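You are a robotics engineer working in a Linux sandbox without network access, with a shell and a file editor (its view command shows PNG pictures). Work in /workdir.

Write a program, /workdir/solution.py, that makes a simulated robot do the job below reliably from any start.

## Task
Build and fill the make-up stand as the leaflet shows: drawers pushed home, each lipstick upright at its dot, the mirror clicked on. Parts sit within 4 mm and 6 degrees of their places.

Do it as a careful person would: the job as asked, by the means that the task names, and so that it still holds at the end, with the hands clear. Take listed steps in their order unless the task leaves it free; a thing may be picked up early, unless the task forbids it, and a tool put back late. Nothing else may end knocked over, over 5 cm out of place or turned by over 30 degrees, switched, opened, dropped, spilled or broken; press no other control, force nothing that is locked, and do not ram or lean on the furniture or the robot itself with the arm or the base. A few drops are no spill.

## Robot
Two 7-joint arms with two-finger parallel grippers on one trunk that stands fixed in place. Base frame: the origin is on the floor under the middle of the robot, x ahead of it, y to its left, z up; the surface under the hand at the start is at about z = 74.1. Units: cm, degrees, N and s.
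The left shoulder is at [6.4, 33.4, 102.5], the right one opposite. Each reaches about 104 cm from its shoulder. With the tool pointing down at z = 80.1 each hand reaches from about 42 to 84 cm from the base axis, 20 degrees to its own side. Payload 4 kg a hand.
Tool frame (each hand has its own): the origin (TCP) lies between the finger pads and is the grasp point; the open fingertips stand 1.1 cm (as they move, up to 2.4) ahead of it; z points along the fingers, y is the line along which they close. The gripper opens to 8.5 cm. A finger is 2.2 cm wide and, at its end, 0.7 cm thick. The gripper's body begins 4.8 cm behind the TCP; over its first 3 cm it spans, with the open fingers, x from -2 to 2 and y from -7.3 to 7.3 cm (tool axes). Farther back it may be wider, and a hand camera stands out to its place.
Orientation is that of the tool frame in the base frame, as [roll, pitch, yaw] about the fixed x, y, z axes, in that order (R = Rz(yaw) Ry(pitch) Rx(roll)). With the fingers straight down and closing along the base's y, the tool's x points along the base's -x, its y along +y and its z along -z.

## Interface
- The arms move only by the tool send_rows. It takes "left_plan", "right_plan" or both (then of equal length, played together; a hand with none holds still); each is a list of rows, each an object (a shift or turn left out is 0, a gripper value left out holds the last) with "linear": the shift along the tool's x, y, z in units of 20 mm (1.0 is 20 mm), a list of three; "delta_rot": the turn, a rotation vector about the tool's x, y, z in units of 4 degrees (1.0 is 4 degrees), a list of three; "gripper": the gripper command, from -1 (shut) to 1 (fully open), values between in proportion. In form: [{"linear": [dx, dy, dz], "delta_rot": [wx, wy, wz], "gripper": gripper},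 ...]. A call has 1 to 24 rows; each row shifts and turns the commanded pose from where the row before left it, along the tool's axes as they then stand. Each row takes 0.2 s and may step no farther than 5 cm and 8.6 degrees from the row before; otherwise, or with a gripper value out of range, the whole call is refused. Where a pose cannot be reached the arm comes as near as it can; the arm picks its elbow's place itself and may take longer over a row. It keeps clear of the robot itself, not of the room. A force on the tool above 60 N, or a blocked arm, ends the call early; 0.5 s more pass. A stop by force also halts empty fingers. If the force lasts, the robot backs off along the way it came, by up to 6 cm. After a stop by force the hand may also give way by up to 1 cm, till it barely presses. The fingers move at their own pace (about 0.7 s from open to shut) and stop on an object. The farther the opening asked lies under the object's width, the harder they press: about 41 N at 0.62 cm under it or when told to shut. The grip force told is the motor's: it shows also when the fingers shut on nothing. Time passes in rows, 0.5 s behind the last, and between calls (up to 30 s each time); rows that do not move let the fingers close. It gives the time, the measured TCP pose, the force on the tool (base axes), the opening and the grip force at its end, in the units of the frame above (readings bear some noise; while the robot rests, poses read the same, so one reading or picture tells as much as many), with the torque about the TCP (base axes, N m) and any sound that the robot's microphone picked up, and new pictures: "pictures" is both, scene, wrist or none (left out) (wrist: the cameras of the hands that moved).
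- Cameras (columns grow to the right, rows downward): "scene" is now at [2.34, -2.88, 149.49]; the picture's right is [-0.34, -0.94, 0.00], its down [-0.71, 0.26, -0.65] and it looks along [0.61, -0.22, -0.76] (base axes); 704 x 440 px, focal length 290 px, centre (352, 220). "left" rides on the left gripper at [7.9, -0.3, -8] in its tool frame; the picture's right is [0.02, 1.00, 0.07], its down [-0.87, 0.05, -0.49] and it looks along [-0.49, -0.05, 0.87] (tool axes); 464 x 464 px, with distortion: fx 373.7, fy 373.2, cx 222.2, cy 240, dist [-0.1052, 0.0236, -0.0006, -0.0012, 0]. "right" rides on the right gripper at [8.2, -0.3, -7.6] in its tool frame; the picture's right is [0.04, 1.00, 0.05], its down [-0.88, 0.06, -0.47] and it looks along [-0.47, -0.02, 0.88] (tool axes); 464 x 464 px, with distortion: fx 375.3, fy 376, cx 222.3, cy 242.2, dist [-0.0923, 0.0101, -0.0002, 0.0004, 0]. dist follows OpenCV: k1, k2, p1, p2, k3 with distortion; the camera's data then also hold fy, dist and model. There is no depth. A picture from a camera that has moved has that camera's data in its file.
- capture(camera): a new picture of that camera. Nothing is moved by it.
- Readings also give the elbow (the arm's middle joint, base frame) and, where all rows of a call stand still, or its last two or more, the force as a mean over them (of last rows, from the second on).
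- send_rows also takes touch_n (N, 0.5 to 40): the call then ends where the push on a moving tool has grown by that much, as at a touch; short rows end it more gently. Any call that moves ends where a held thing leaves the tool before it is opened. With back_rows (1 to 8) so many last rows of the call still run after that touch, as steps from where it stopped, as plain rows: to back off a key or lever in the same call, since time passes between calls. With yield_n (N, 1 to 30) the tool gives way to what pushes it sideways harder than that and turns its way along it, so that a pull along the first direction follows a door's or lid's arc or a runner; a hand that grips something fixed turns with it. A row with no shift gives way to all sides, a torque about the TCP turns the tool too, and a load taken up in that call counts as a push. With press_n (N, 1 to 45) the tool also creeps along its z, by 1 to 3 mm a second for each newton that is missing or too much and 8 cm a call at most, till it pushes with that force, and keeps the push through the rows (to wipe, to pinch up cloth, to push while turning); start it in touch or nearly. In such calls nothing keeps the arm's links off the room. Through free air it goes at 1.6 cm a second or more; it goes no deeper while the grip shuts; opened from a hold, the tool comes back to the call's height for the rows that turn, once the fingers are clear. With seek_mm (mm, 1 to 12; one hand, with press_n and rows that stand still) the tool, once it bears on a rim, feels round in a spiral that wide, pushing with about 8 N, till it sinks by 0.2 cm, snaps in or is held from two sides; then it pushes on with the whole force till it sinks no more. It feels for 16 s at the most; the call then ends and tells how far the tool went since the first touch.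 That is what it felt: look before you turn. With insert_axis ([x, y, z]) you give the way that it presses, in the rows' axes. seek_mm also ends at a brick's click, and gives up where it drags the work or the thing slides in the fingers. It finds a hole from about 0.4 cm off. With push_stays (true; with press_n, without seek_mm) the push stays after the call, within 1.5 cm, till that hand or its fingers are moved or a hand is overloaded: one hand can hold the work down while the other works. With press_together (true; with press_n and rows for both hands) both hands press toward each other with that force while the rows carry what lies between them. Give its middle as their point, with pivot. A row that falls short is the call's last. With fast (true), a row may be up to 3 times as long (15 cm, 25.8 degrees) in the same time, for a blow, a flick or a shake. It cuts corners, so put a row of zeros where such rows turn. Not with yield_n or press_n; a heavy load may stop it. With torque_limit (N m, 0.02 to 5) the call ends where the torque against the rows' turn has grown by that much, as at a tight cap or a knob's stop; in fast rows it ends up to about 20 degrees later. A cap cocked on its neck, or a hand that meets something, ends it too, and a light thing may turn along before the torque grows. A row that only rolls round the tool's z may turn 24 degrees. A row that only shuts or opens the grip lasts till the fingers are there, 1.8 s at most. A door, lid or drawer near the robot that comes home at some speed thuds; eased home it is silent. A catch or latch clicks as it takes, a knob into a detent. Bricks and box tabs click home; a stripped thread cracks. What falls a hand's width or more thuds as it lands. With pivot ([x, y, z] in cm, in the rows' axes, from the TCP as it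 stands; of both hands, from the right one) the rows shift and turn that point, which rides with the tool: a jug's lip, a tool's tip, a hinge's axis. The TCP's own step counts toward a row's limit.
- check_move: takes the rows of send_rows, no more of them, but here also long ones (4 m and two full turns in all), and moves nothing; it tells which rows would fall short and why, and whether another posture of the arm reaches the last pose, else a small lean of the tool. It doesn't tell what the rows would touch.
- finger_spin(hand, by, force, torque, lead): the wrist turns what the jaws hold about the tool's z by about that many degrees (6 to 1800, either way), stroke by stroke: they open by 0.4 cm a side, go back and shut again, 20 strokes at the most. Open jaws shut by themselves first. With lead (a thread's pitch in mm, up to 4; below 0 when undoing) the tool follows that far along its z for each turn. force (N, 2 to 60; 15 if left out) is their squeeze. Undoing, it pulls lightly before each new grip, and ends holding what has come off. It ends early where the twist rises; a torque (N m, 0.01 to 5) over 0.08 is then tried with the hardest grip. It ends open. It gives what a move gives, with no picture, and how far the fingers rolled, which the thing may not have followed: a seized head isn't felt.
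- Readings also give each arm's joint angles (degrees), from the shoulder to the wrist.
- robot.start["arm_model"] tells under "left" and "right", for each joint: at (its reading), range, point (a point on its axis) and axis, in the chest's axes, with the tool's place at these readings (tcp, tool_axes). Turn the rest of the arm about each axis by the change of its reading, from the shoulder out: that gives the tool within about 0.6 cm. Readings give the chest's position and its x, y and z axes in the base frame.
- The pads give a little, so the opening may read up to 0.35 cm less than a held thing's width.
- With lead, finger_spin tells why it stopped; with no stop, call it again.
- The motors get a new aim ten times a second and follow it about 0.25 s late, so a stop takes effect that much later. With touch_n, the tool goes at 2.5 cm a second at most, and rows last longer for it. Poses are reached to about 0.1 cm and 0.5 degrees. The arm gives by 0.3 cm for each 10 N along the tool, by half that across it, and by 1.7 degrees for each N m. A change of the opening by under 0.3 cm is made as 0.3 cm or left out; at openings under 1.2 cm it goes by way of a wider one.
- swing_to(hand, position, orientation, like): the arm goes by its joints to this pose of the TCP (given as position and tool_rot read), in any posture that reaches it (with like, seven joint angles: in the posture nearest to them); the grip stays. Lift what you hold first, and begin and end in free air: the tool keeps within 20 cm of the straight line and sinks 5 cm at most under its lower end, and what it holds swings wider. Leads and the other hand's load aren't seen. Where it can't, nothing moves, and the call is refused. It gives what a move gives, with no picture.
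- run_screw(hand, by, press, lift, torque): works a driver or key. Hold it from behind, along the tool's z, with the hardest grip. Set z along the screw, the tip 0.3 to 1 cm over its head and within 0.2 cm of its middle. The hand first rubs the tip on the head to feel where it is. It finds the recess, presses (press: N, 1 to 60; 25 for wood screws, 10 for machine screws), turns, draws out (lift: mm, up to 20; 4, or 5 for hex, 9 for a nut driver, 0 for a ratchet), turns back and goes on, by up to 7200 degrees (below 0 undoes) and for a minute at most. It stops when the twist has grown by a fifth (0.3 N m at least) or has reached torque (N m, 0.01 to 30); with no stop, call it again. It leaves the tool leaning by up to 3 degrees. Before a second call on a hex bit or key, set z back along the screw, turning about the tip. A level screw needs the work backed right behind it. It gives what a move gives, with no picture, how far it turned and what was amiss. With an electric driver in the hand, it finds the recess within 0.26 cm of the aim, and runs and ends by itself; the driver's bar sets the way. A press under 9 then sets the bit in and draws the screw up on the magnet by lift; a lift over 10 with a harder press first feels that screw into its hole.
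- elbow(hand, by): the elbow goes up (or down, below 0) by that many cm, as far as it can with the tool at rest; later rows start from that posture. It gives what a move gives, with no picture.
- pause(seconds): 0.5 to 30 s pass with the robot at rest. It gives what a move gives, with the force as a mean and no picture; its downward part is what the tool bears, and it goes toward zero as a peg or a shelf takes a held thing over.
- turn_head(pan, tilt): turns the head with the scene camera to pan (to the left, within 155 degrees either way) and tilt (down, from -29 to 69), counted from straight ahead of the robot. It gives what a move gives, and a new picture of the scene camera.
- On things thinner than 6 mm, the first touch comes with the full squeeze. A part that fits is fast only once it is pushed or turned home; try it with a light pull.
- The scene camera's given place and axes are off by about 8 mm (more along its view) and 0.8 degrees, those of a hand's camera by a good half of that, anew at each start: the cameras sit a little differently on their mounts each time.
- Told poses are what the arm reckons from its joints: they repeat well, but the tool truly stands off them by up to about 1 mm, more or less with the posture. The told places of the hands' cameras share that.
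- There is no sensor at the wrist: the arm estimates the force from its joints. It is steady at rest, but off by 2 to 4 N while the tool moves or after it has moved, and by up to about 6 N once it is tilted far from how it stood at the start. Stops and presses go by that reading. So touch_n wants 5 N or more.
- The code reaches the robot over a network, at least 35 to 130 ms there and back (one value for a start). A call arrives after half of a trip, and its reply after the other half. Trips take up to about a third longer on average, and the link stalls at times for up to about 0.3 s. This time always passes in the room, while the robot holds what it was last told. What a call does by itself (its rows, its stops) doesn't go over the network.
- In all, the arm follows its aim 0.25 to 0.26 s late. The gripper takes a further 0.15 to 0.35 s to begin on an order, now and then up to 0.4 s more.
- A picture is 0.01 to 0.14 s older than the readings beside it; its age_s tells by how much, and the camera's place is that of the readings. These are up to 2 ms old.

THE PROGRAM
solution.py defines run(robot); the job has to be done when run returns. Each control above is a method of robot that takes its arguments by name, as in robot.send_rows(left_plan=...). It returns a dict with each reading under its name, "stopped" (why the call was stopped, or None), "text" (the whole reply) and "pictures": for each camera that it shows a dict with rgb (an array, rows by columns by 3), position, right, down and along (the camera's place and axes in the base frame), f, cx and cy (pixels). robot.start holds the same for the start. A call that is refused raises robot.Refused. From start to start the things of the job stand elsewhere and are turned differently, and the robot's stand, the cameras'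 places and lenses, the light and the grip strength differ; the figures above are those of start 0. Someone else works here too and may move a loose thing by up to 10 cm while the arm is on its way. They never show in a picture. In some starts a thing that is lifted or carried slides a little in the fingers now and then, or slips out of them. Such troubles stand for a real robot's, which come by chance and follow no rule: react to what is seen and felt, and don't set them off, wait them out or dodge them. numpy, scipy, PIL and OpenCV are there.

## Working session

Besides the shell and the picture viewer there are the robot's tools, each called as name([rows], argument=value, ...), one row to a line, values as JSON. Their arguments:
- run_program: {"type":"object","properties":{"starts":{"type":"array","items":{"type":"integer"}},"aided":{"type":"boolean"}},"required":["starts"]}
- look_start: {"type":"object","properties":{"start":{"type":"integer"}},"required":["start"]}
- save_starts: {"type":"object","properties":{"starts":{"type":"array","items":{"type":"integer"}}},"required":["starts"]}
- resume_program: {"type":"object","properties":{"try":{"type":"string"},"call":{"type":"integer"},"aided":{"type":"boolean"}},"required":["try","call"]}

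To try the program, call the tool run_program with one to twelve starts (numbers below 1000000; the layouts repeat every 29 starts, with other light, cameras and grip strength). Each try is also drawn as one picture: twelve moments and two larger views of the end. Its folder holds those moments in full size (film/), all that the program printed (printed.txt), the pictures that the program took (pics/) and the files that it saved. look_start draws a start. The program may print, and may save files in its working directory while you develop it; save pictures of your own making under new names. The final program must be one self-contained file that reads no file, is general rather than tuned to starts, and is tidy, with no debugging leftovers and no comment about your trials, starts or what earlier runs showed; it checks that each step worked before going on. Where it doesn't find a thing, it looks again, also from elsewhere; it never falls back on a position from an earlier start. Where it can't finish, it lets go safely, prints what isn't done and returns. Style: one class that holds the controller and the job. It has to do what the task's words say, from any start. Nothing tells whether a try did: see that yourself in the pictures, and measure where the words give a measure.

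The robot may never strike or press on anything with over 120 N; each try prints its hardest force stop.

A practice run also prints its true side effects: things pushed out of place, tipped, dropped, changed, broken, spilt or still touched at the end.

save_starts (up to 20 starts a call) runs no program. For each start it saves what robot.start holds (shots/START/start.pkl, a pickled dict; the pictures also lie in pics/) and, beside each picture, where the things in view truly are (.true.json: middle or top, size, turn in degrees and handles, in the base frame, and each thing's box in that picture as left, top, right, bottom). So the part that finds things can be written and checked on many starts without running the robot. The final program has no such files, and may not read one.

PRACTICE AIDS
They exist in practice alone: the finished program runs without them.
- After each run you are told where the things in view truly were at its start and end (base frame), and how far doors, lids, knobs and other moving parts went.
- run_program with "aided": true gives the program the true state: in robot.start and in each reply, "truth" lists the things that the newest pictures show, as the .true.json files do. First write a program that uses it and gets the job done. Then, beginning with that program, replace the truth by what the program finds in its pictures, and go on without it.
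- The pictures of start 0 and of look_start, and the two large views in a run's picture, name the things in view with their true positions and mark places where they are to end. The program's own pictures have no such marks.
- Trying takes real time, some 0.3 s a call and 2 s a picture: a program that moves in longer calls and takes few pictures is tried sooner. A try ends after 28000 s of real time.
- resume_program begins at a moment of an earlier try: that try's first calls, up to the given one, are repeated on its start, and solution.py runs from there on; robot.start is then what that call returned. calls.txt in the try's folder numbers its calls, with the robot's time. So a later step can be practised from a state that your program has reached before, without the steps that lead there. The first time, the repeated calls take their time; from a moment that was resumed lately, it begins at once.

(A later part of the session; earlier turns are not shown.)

run_program(starts=[241,242,243,244,245,246])

```text
start 241: the program ran to its end; ended at 1735 s after 1020 calls; force stops 0; side effects: none; picture: runs/083_start241/film.png
truly, at the start (base frame, cm): make-up stand base middle [84.8, -11.9, 74.5], turned 20.0 degrees; upright panel middle [69.6, 34.9, 77.8], turned 69.0 degrees; upright panel middle [68.2, 31.2, 77.8], turned 70.0 degrees; upright panel middle [66.9, 27.6, 77.8], turned 70.0 degrees; white back panel middle [70.9, 38.6, 77.4], turned -20.0 degrees; pink drawer middle [60.0, 9.9, 76.5], turned 4.0 degrees; pink drawer middle [80.9, 16.7, 76.5], turned 50.0 degrees; top deck middle [93.1, -39.6, 75.6], turned 2.0 degrees; ruby lipstick middle [55.7, -43.3, 77.3], turned -101.0 degrees; rose lipstick middle [66.2, -52.2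, 77.3], turned -69.0 degrees; coral lipstick middle [60.1, -39.0, 77.3], turned 48.0 degrees; plum lipstick middle [75.0, -25.6, 77.3], turned -117.0 degrees; cocoa lipstick middle [76.0, -31.6, 77.3], turned -97.0 degrees; onyx lipstick middle [64.6, -22.2, 77.3], turned -107.0 degrees; black powder brush middle [57.3, -10.2, 80.7], turned 69.0 degrees; teal shadow brush middle [57.8, -14.6, 79.9], turned 142.0 degrees
truly, at the end (base frame, cm): make-up stand base middle [63.2, 9.0, 74.5], turned -68.0 degrees; upright panel middle [58.9, 19.7, 78.0], turned 112.0 degrees; upright panel middle [63.3, 9.0, 78.0], turned 112.0 degrees; upright panel middle [67.6, -1.6, 78.0], turned 112.0 degrees; pink drawer middle [64.7, 3.3, 77.8], turned -68.0 degrees; pink drawer middle [60.4, 14.0, 77.8], turned -68.0 degrees; top deck middle [63.6, 9.2, 82.6], turned -68.0 degrees; ruby lipstick middle [60.1, 17.2, 85.6], turned -34.0 degrees; rose lipstick middle [61.4, 14.0, 85.6], turned -9.0 degrees; coral lipstick middle [62.7, 10.7, 85.6], turned 100.0 degrees; plum lipstick middle [64.1, 7.5, 85.6], turned -94.0 degrees; cocoa lipstick middle [65.4, 4.1, 85.6], turned -30.0 degrees; onyx lipstick middle [66.7, 0.9, 85.6], turned -159.0 degrees; black powder brush middle [64.3, 20.0, 88.2], turned -14.0 degrees; teal shadow brush middle [65.9, 16.0, 87.4], turned 121.0 degrees; teal shadow brush middle [70.0, 5.9, 87.4], turned 157.0 degrees
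Mishap: the left arm did not follow its way.
Mishap: stopped in row 3 (right hand): the held thing left the tool.
The stand is built and filled.

start 242: the program ran to its end; ended at 1225 s after 758 calls; force stops 0; side effects: none; picture: runs/083_start242/film.png
truly, at the start (base frame, cm): make-up stand base middle [56.7, -22.3, 75.5], turned -174.0 degrees; upright panel middle [69.9, 20.1, 78.8], turned 79.0 degrees; upright panel middle [69.9, 15.9, 78.8], turned 77.0 degrees; upright panel middle [68.4, 10.7, 78.8], turned 79.0 degrees; white back panel middle [70.7, 23.9, 78.0], turned 169.0 degrees; pink drawer middle [50.5, -0.4, 77.5], turned -47.0 degrees; pink drawer middle [68.9, -4.3, 77.5], turned -85.0 degrees; top deck middle [77.1, -53.7, 76.6], turned 96.0 degrees; ruby lipstick middle [58.5, -54.7, 78.3], turned -99.0 degrees; rose lipstick middle [61.1, -37.3, 78.3], turned 75.0 degrees; coral lipstick middle [71.7, -34.2, 78.3], turned 169.0 degrees; plum lipstick middle [39.1, -67.9, 78.3], turned -66.0 degrees; cocoa lipstick middle [45.9, -63.7, 78.3], turned -172.0 degrees; onyx lipstick middle [59.5, -45.2, 78.3], turned -160.0 degrees; black powder brush middle [47.7, -36.5, 81.7], turned 42.0 degrees; teal shadow brush middle [42.4, -48.3, 80.9], turned -76.0 degrees
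truly, at the end (base frame, cm): make-up stand base middle [56.7, -22.3, 75.5], turned -173.0 degrees; upright panel middle [68.0, -21.1, 79.0], turned -173.0 degrees; upright panel middle [56.7, -22.5, 79.0], turned 7.0 degrees; upright panel middle [45.5, -23.8, 79.0], turned 7.0 degrees; pink drawer middle [51.0, -22.3, 78.8], turned -173.0 degrees; pink drawer middle [62.3, -21.0, 78.8], turned -173.0 degrees; top deck middle [56.8, -22.8, 83.6], turned -173.0 degrees; ruby lipstick middle [65.3, -21.5, 86.5], turned -107.0 degrees; rose lipstick middle [61.9, -22.0, 86.5], turned 97.0 degrees; coral lipstick middle [58.4, -22.4, 86.5], turned 175.0 degrees; plum lipstick middle [55.1, -22.8, 86.5], turned -16.0 degrees; cocoa lipstick middle [51.7, -23.2, 86.5], turned -135.0 degrees; onyx lipstick middle [48.2, -23.6, 86.5], turned -137.0 degrees; black powder brush middle [66.9, -26.2, 89.1], turned -10.0 degrees; teal shadow brush middle [52.0, -28.0, 88.3], turned -84.0 degrees; teal shadow brush middle [62.6, -26.8, 88.3], turned -144.0 degrees
Mishap: there is no free way for the right arm.
The stand is built and filled.

start 243: the program ran to its end; ended at 1291 s after 805 calls; force stops 0; side effects: none; picture: runs/083_start243/film.png
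truly, at the start (base frame, cm): make-up stand base middle [69.9, 13.7, 75.5], turned 115.0 degrees; upright panel middle [56.8, 53.6, 78.7], turned 66.0 degrees; upright panel middle [54.0, 50.7, 78.7], turned 64.0 degrees; upright panel middle [53.6, 48.2, 78.7], turned 66.0 degrees; white back panel middle [58.3, 58.6, 78.3], turned 156.0 degrees; pink drawer middle [47.9, 20.8, 77.4], turned 176.0 degrees; pink drawer middle [69.3, 36.5, 77.4], turned -58.0 degrees; top deck middle [83.1, -26.5, 76.6], turned 61.0 degrees; ruby lipstick middle [62.3, -35.2, 78.2], turned -91.0 degrees; rose lipstick middle [58.9, -22.4, 78.2], turned -180.0 degrees; coral lipstick middle [58.7, -13.1, 78.2], turned 8.0 degrees; plum lipstick middle [63.5, -24.4, 78.2], turned -144.0 degrees; cocoa lipstick middle [68.4, -6.6, 78.2], turned -48.0 degrees; onyx lipstick middle [55.0, 3.0, 78.2], turned 162.0 degrees; black powder brush middle [53.5, -15.5, 81.6], turned 61.0 degrees; teal shadow brush middle [53.3, -19.8, 80.8], turned -149.0 degrees
truly, at the end (base frame, cm): make-up stand base middle [52.3, 10.7, 75.5], turned 102.0 degrees; upright panel middle [52.2, 10.6, 78.9], turned -77.0 degrees; upright panel middle [54.5, -0.4, 78.9], turned -78.0 degrees; white back panel middle [46.2, 9.4, 78.4], turned 102.0 degrees; top deck middle [51.8, 10.5, 83.4], turned 102.0 degrees; ruby lipstick middle [53.9, 2.2, 86.3], turned -49.0 degrees; rose lipstick middle [53.2, 5.6, 86.3], turned 118.0 degrees; coral lipstick middle [52.5, 8.9, 86.3], turned 49.0 degrees; plum lipstick middle [51.8, 12.2, 86.3], turned -103.0 degrees; cocoa lipstick middle [51.0, 15.6, 86.3], turned -20.0 degrees; onyx lipstick middle [50.3, 18.9, 86.3], turned 175.0 degrees; black powder brush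 middle [45.4, 18.8, 88.9], turned 88.0 degrees; teal shadow brush middle [46.3, 14.8, 88.1], turned -107.0 degrees; teal shadow brush middle [48.5, 4.4, 88.1], turned 87.0 degrees; black powder brush middle [49.3, 0.3, 88.9], turned 136.0 degrees; gold mirror stem middle [47.4, 9.6, 86.4], turned -78.0 degrees
The stand is built and filled.

start 244: the program ran to its end; ended at 1520 s after 886 calls; force stops 0; side effects: none; picture: runs/083_start244/film.png
truly, at the start (base frame, cm): make-up stand base middle [74.8, -17.2, 74.8], turned -41.0 degrees; upright panel middle [72.8, 25.4, 78.1], turned 90.0 degrees; upright panel middle [72.8, 21.5, 78.1], turned 90.0 degrees; upright panel middle [72.8, 17.6, 78.1], turned 90.0 degrees; white back panel middle [72.9, 29.4, 77.7], turned 180.0 degrees; pink drawer middle [62.4, 5.2, 76.8], turned 68.0 degrees; pink drawer middle [82.2, 0.1, 76.8], turned -102.0 degrees; top deck middle [85.7, -44.5, 75.9], turned -179.0 degrees; ruby lipstick middle [62.0, -39.6, 77.6], turned 7.0 degrees; rose lipstick middle [54.3, -25.8, 77.6], turned -60.0 degrees; coral lipstick middle [59.2, -45.9, 77.6], turned 130.0 degrees; plum lipstick middle [79.0, -65.1, 77.6], turned 111.0 degrees; cocoa lipstick middle [66.1, -53.9, 77.6], turned -11.0 degrees; onyx lipstick middle [73.9, -59.9, 77.6], turned -135.0 degrees; black powder brush middle [55.1, -36.7, 81.1], turned -37.0 degrees; teal shadow brush middle [54.3, -41.1, 80.3], turned 163.0 degrees
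truly, at the end (base frame, cm): make-up stand base middle [60.1, -17.3, 74.8], turned -85.0 degrees; upright panel middle [59.2, -5.8, 78.3], turned 95.0 degrees; upright panel middle [60.2, -17.3, 78.3], turned 95.0 degrees; upright panel middle [61.1, -28.8, 78.3], turned 95.0 degrees; white back panel middle [66.5, -16.8, 77.8], turned 95.0 degrees; pink drawer middle [58.8, -11.6, 78.2], turned -85.0 degrees; pink drawer middle [59.8, -23.2, 78.2], turned -85.0 degrees; top deck middle [60.6, -17.3, 83.0], turned -85.0 degrees; ruby lipstick middle [59.5, -8.5, 86.0], turned 42.0 degrees; rose lipstick middle [59.8, -12.0, 86.0], turned 136.0 degrees; coral lipstick middle [60.1, -15.5, 86.0], turned 164.0 degrees; plum lipstick middle [60.4, -19.1, 86.0], turned -123.0 degrees; cocoa lipstick middle [60.7, -22.6, 86.0], turned 10.0 degrees; onyx lipstick middle [61.1, -26.1, 86.0], turned -23.0 degrees; black powder brush middle [64.4, -7.1, 88.6], turned -36.0 degrees; teal shadow brush middle [65.7, -22.3, 87.8], turned 123.0 degrees
Mishap: stopped in row 10 (right hand): the held thing left the tool.
The stand is built and filled.

start 245: the program ran to its end; ended at 1406 s after 827 calls; force stops 0; side effects: none; picture: runs/083_start245/film.png
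truly, at the start (base frame, cm): make-up stand base middle [70.0, -14.4, 74.9], turned -31.0 degrees; upright panel middle [78.5, 27.6, 78.2], turned 86.0 degrees; upright panel middle [78.2, 23.6, 78.2], turned 86.0 degrees; upright panel middle [77.9, 19.7, 78.2], turned 86.0 degrees; white back panel middle [78.7, 31.6, 77.8], turned -4.0 degrees; pink drawer middle [70.5, 7.3, 76.9], turned 179.0 degrees; top deck middle [70.4, -54.2, 76.0], turned 2.0 degrees; ruby lipstick middle [64.2, -28.9, 77.8], turned 3.0 degrees; rose lipstick middle [43.9, -44.8, 77.8], turned 18.0 degrees; coral lipstick middle [67.9, -32.3, 77.8], turned 80.0 degrees; plum lipstick middle [62.7, -22.8, 77.8], turned -175.0 degrees; cocoa lipstick middle [57.2, -40.0, 77.8], turned 135.0 degrees; onyx lipstick middle [72.7, -28.7, 77.8], turned -123.0 degrees; black powder brush middle [53.1, -28.0, 81.2], turned 151.0 degrees; teal shadow brush middle [52.7, -32.4, 80.4], turned -104.0 degrees; teal shadow brush middle [51.7, -41.3, 80.4], turned 85.0 degrees
truly, at the end (base frame, cm): make-up stand base middle [64.4, -2.3, 74.9], turned -74.0 degrees; upright panel middle [67.7, -13.6, 78.5], turned 106.0 degrees; upright panel middle [61.3, 8.9, 78.4], turned -74.0 degrees; upright panel middle [64.5, -2.3, 78.4], turned 106.0 degrees; white back panel middle [70.7, -0.6, 78.0], turned -74.0 degrees; pink drawer middle [62.2, 3.1, 78.3], turned -74.0 degrees; pink drawer middle [65.3, -8.2, 78.3], turned -74.0 degrees; top deck middle [64.9, -2.2, 83.2], turned -74.0 degrees; ruby lipstick middle [62.1, 6.2, 86.2], turned 50.0 degrees; rose lipstick middle [63.2, 2.8, 86.2], turned 33.0 degrees; coral lipstick middle [64.1, -0.5, 86.2], turned 110.0 degrees; plum lipstick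 middle [65.1, -4.0, 86.2], turned -129.0 degrees; cocoa lipstick middle [66.1, -7.4, 86.2], turned -133.0 degrees; onyx lipstick middle [67.1, -10.9, 86.2], turned -107.0 degrees; black powder brush middle [66.7, 8.6, 88.9], turned -179.0 degrees; teal shadow brush middle [67.9, 4.5, 88.1], turned 92.0 degrees
The stand is built and filled.

start 246: the program ran to its end; ended at 1260 s after 763 calls; force stops 0; side effects: none; picture: runs/083_start246/film.png
truly, at the start (base frame, cm): make-up stand base middle [56.1, 1.5, 74.1], turned -20.0 degrees; upright panel middle [70.4, 40.6, 77.5], turned 79.0 degrees; upright panel middle [70.7, 38.1, 77.5], turned 75.0 degrees; upright panel middle [68.8, 32.8, 77.5], turned 79.0 degrees; white back panel middle [71.2, 44.5, 77.1], turned -11.0 degrees; pink drawer middle [46.7, 23.6, 76.2], turned -97.0 degrees; pink drawer middle [71.3, 16.8, 76.2], turned -164.0 degrees; top deck middle [85.2, -15.5, 75.3], turned 123.0 degrees; ruby lipstick middle [60.4, -44.8, 77.0], turned -110.0 degrees; rose lipstick middle [62.5, -16.2, 77.0], turned -115.0 degrees; coral lipstick middle [44.7, -29.9, 77.0], turned 61.0 degrees; plum lipstick middle [61.5, -32.4, 77.0], turned -134.0 degrees; cocoa lipstick middle [57.2, -19.9, 77.0], turned 51.0 degrees; onyx lipstick middle [49.1, -18.6, 77.0], turned 126.0 degrees; black powder brush middle [42.1, -18.9, 80.5], turned 159.0 degrees; teal shadow brush middle [41.1, -23.3, 79.7], turned -134.0 degrees
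truly, at the end (base frame, cm): make-up stand base middle [50.7, -1.6, 74.1], turned -94.0 degrees; upright panel middle [50.0, -13.3, 77.7], turned 87.0 degrees; upright panel middle [51.5, 10.1, 77.7], turned -94.0 degrees; white back panel middle [57.2, -2.1, 77.3], turned 86.0 degrees; pink drawer middle [50.4, 4.2, 77.6], turned -94.0 degrees; pink drawer middle [49.6, -7.4, 77.6], turned -94.0 degrees; top deck middle [51.2, -1.7, 82.5], turned -94.0 degrees; ruby lipstick middle [51.5, 7.2, 85.5], turned -55.0 degrees; rose lipstick middle [51.3, 3.7, 85.5], turned -43.0 degrees; coral lipstick middle [51.0, 0.1, 85.5], turned 147.0 degrees; plum lipstick middle [50.8, -3.4, 85.5], turned -94.0 degrees; cocoa lipstick middle [50.6, -7.1, 85.5], turned 62.0 degrees; onyx lipstick middle [50.3, -10.6, 85.5], turned 151.0 degrees; black powder brush middle [56.6, 7.9, 88.2], turned 64.0 degrees; teal shadow brush middle [56.3, 3.6, 87.4], turned -94.0 degrees; teal shadow brush middle [55.6, -7.5, 87.4], turned 66.0 degrees
The stand is built and filled.
```

```bash
cd /workdir && python endm.py 083 && ls v/end_08[23]* && cat endm.py
```

```text
v/end_082_0.png
v/end_082_1.png
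v/end_083_0.png
v/end_083_1.png
import sys,glob,re
from PIL import Image,ImageDraw
run=sys.argv[1]; ds=sorted(glob.glob(f'runs/{run}_start*'))
for part in range(0,len(ds),4):
    M=Image.new('RGB',(400*4,400*len(ds[part:part+4])))
    for r,d in enumerate(ds[part:part+4]):
        fs=sorted([f for f in glob.glob(d+'/pics/*.png') if 'scene' not in f],key=lambda f:int(re.findall(r'/(\d+)_[a-z]+\.png',f)[0]))[-4:]
        for c,f in enumerate(fs):
            im=Image.open(f).resize((400,400)); ImageDraw.Draw(im).text((4,4),d[5:]+' '+f.split('/')[-1],fill='yellow'); M.paste(im,(400*c,400*r))
    M.save(f'v/end_{run}_{part//4}.png')
```

View /workdir/v/end_082_0.png

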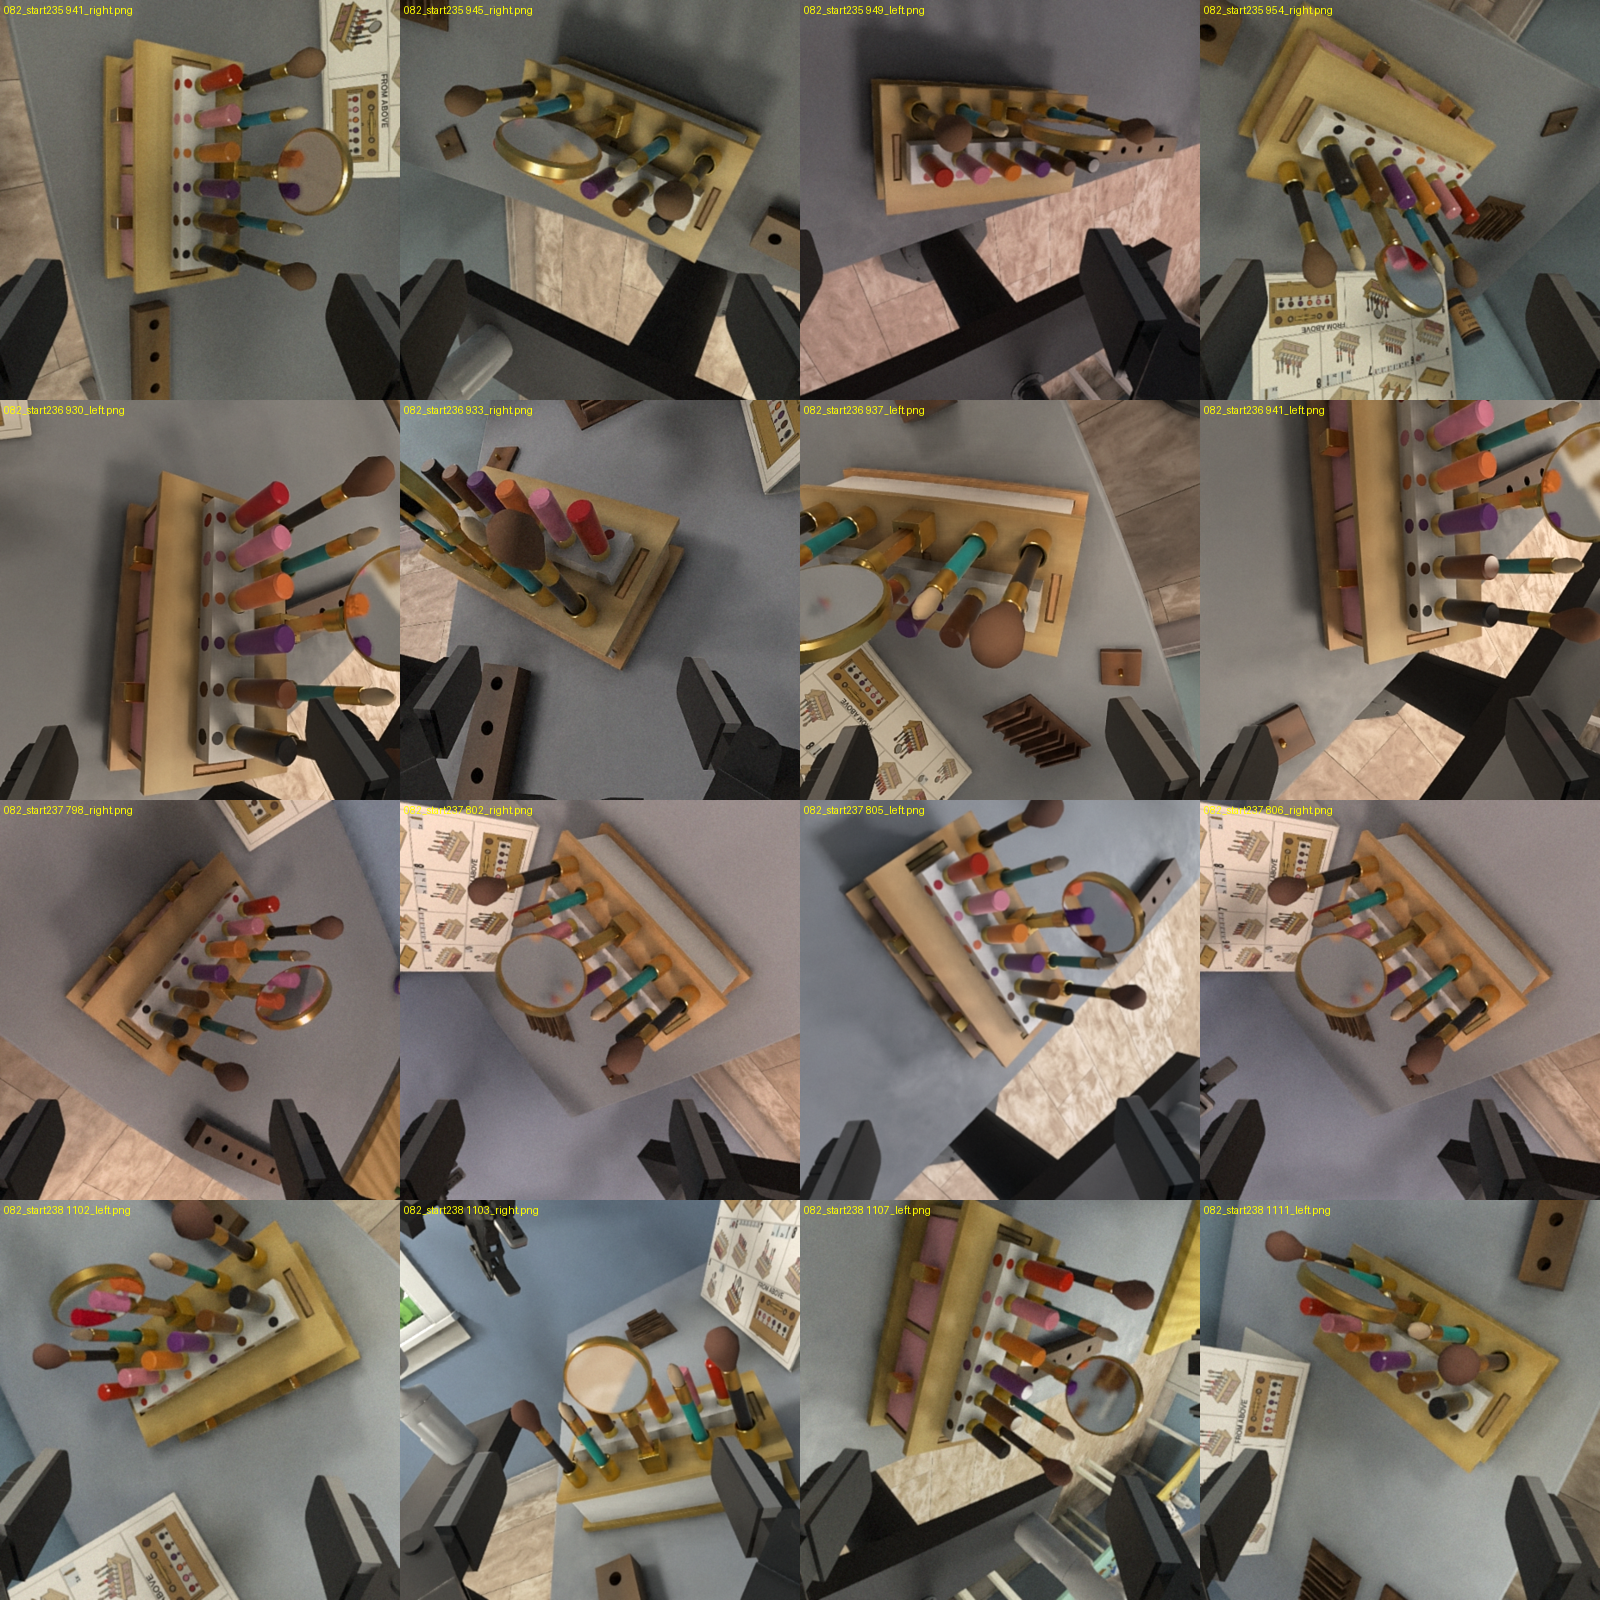

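View /workdir/v/end_082_1.png

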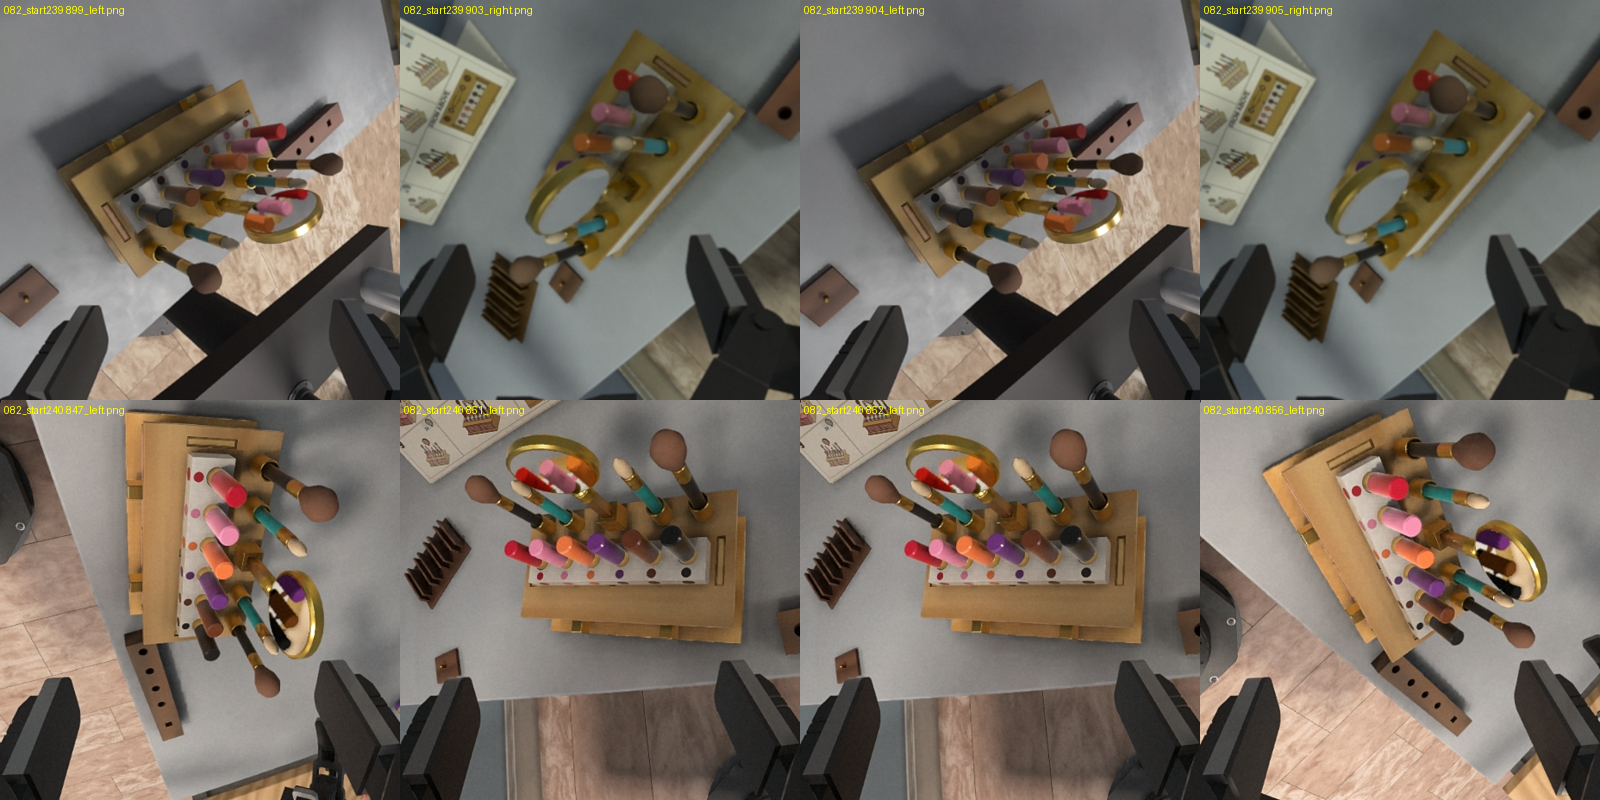

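View /workdir/v/end_083_0.png

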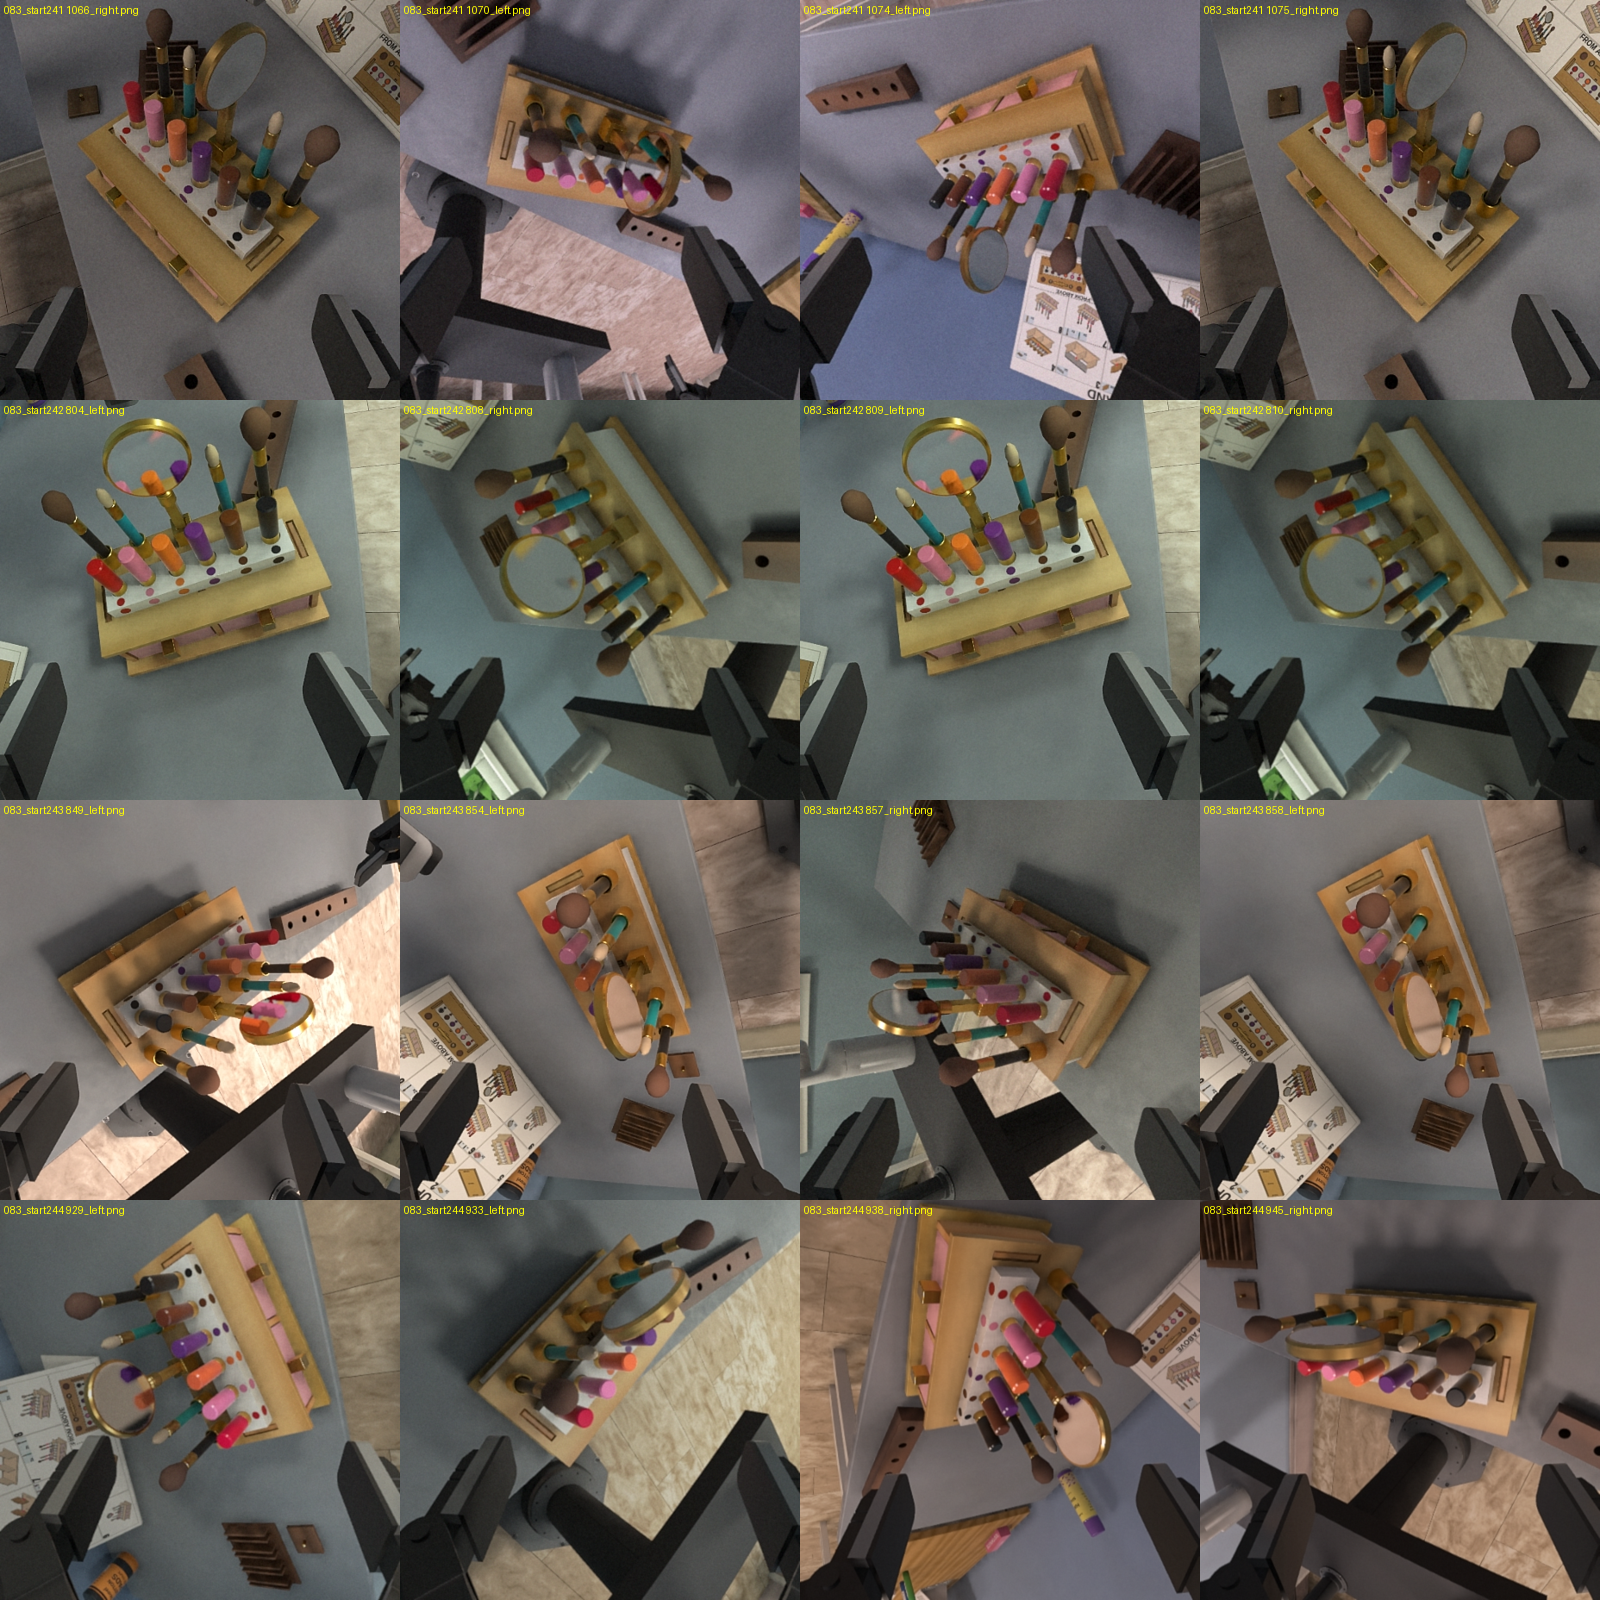

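View /workdir/v/end_083_1.png

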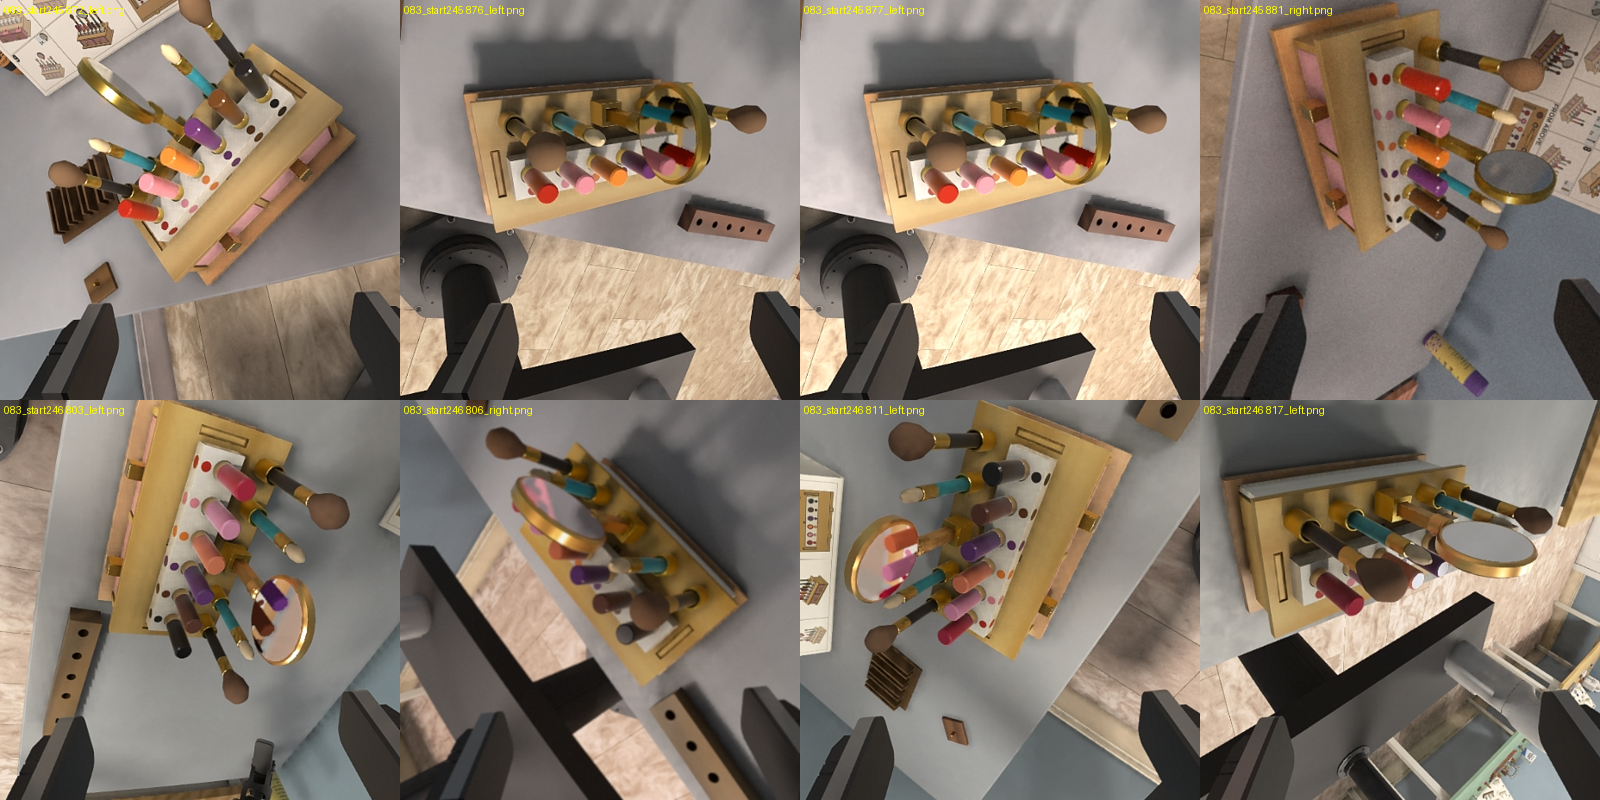

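```bash
cd /workdir && grep -n -i "mirror" solution.py | head -80; ls src; cat runs/083_start245/printed.txt | head -20; ls runs/083_start245 runs/083_start245/film
```

```text
429:def mirror_items():
488:    mirror = grips(1.2, Y, [0], [0], [6.7]) + low_grips(1.72, X, [0], [0], [.2], .86)
505:        'mirror': kind(mirror_items(), 2, mirror, PIN, tipped(X, 20, 45, 70, 90, 105), shift(z=.9)),
1423:        self.find('mirror', views)
1811:        """Measures a held part against the stand, and the mirror also against its post; tells whether it was made out."""
1814:        if part.name == 'mirror':
1853:    def click_on(self, mirror):
1854:        """Presses the held mirror straight down on its pin, harder and harder, until it is heard to click."""
1855:        hand, start, pressed = mirror.hand, self.tool(mirror.hand), np.zeros(3)
1863:            raise RuntimeError('the mirror does not click')
2244:        add(9, 'mirror', add(8, 'post', deck, 0, CUP_Y, DECK_TOP), 0, 0, POST_TOP)
2322:        if part.name == 'mirror':
2412:            if part.name == 'post' and self.places[-1].part:  # the mirror on it tells more
2416:            elif not self.seated(part) and part.name not in ('drawer', 'mirror'):
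2475:            if in_bay or self.seated(item) and (item.name != 'mirror' or self.clicked()):
a_geo.py
b_shape.py
c_parts.py
d_edge.py
e_find.py
f_move.py
g_see.py
h_hold.py
i_plan.py
j_put.py
k_room.py
m_job.py
t_mot.py
z_log.py
The stand is built and filled.
runs/083_start245:
calls.txt
film
film.png
pics
printed.txt
solution.py

runs/083_start245/film:
00_0s.png
01_46s.png
02_107s.png
03_155s.png
04_219s.png
05_339s.png
06_467s.png
07_722s.png
08_846s.png
09_992s.png
10_1231s.png
11_1406s.png
```

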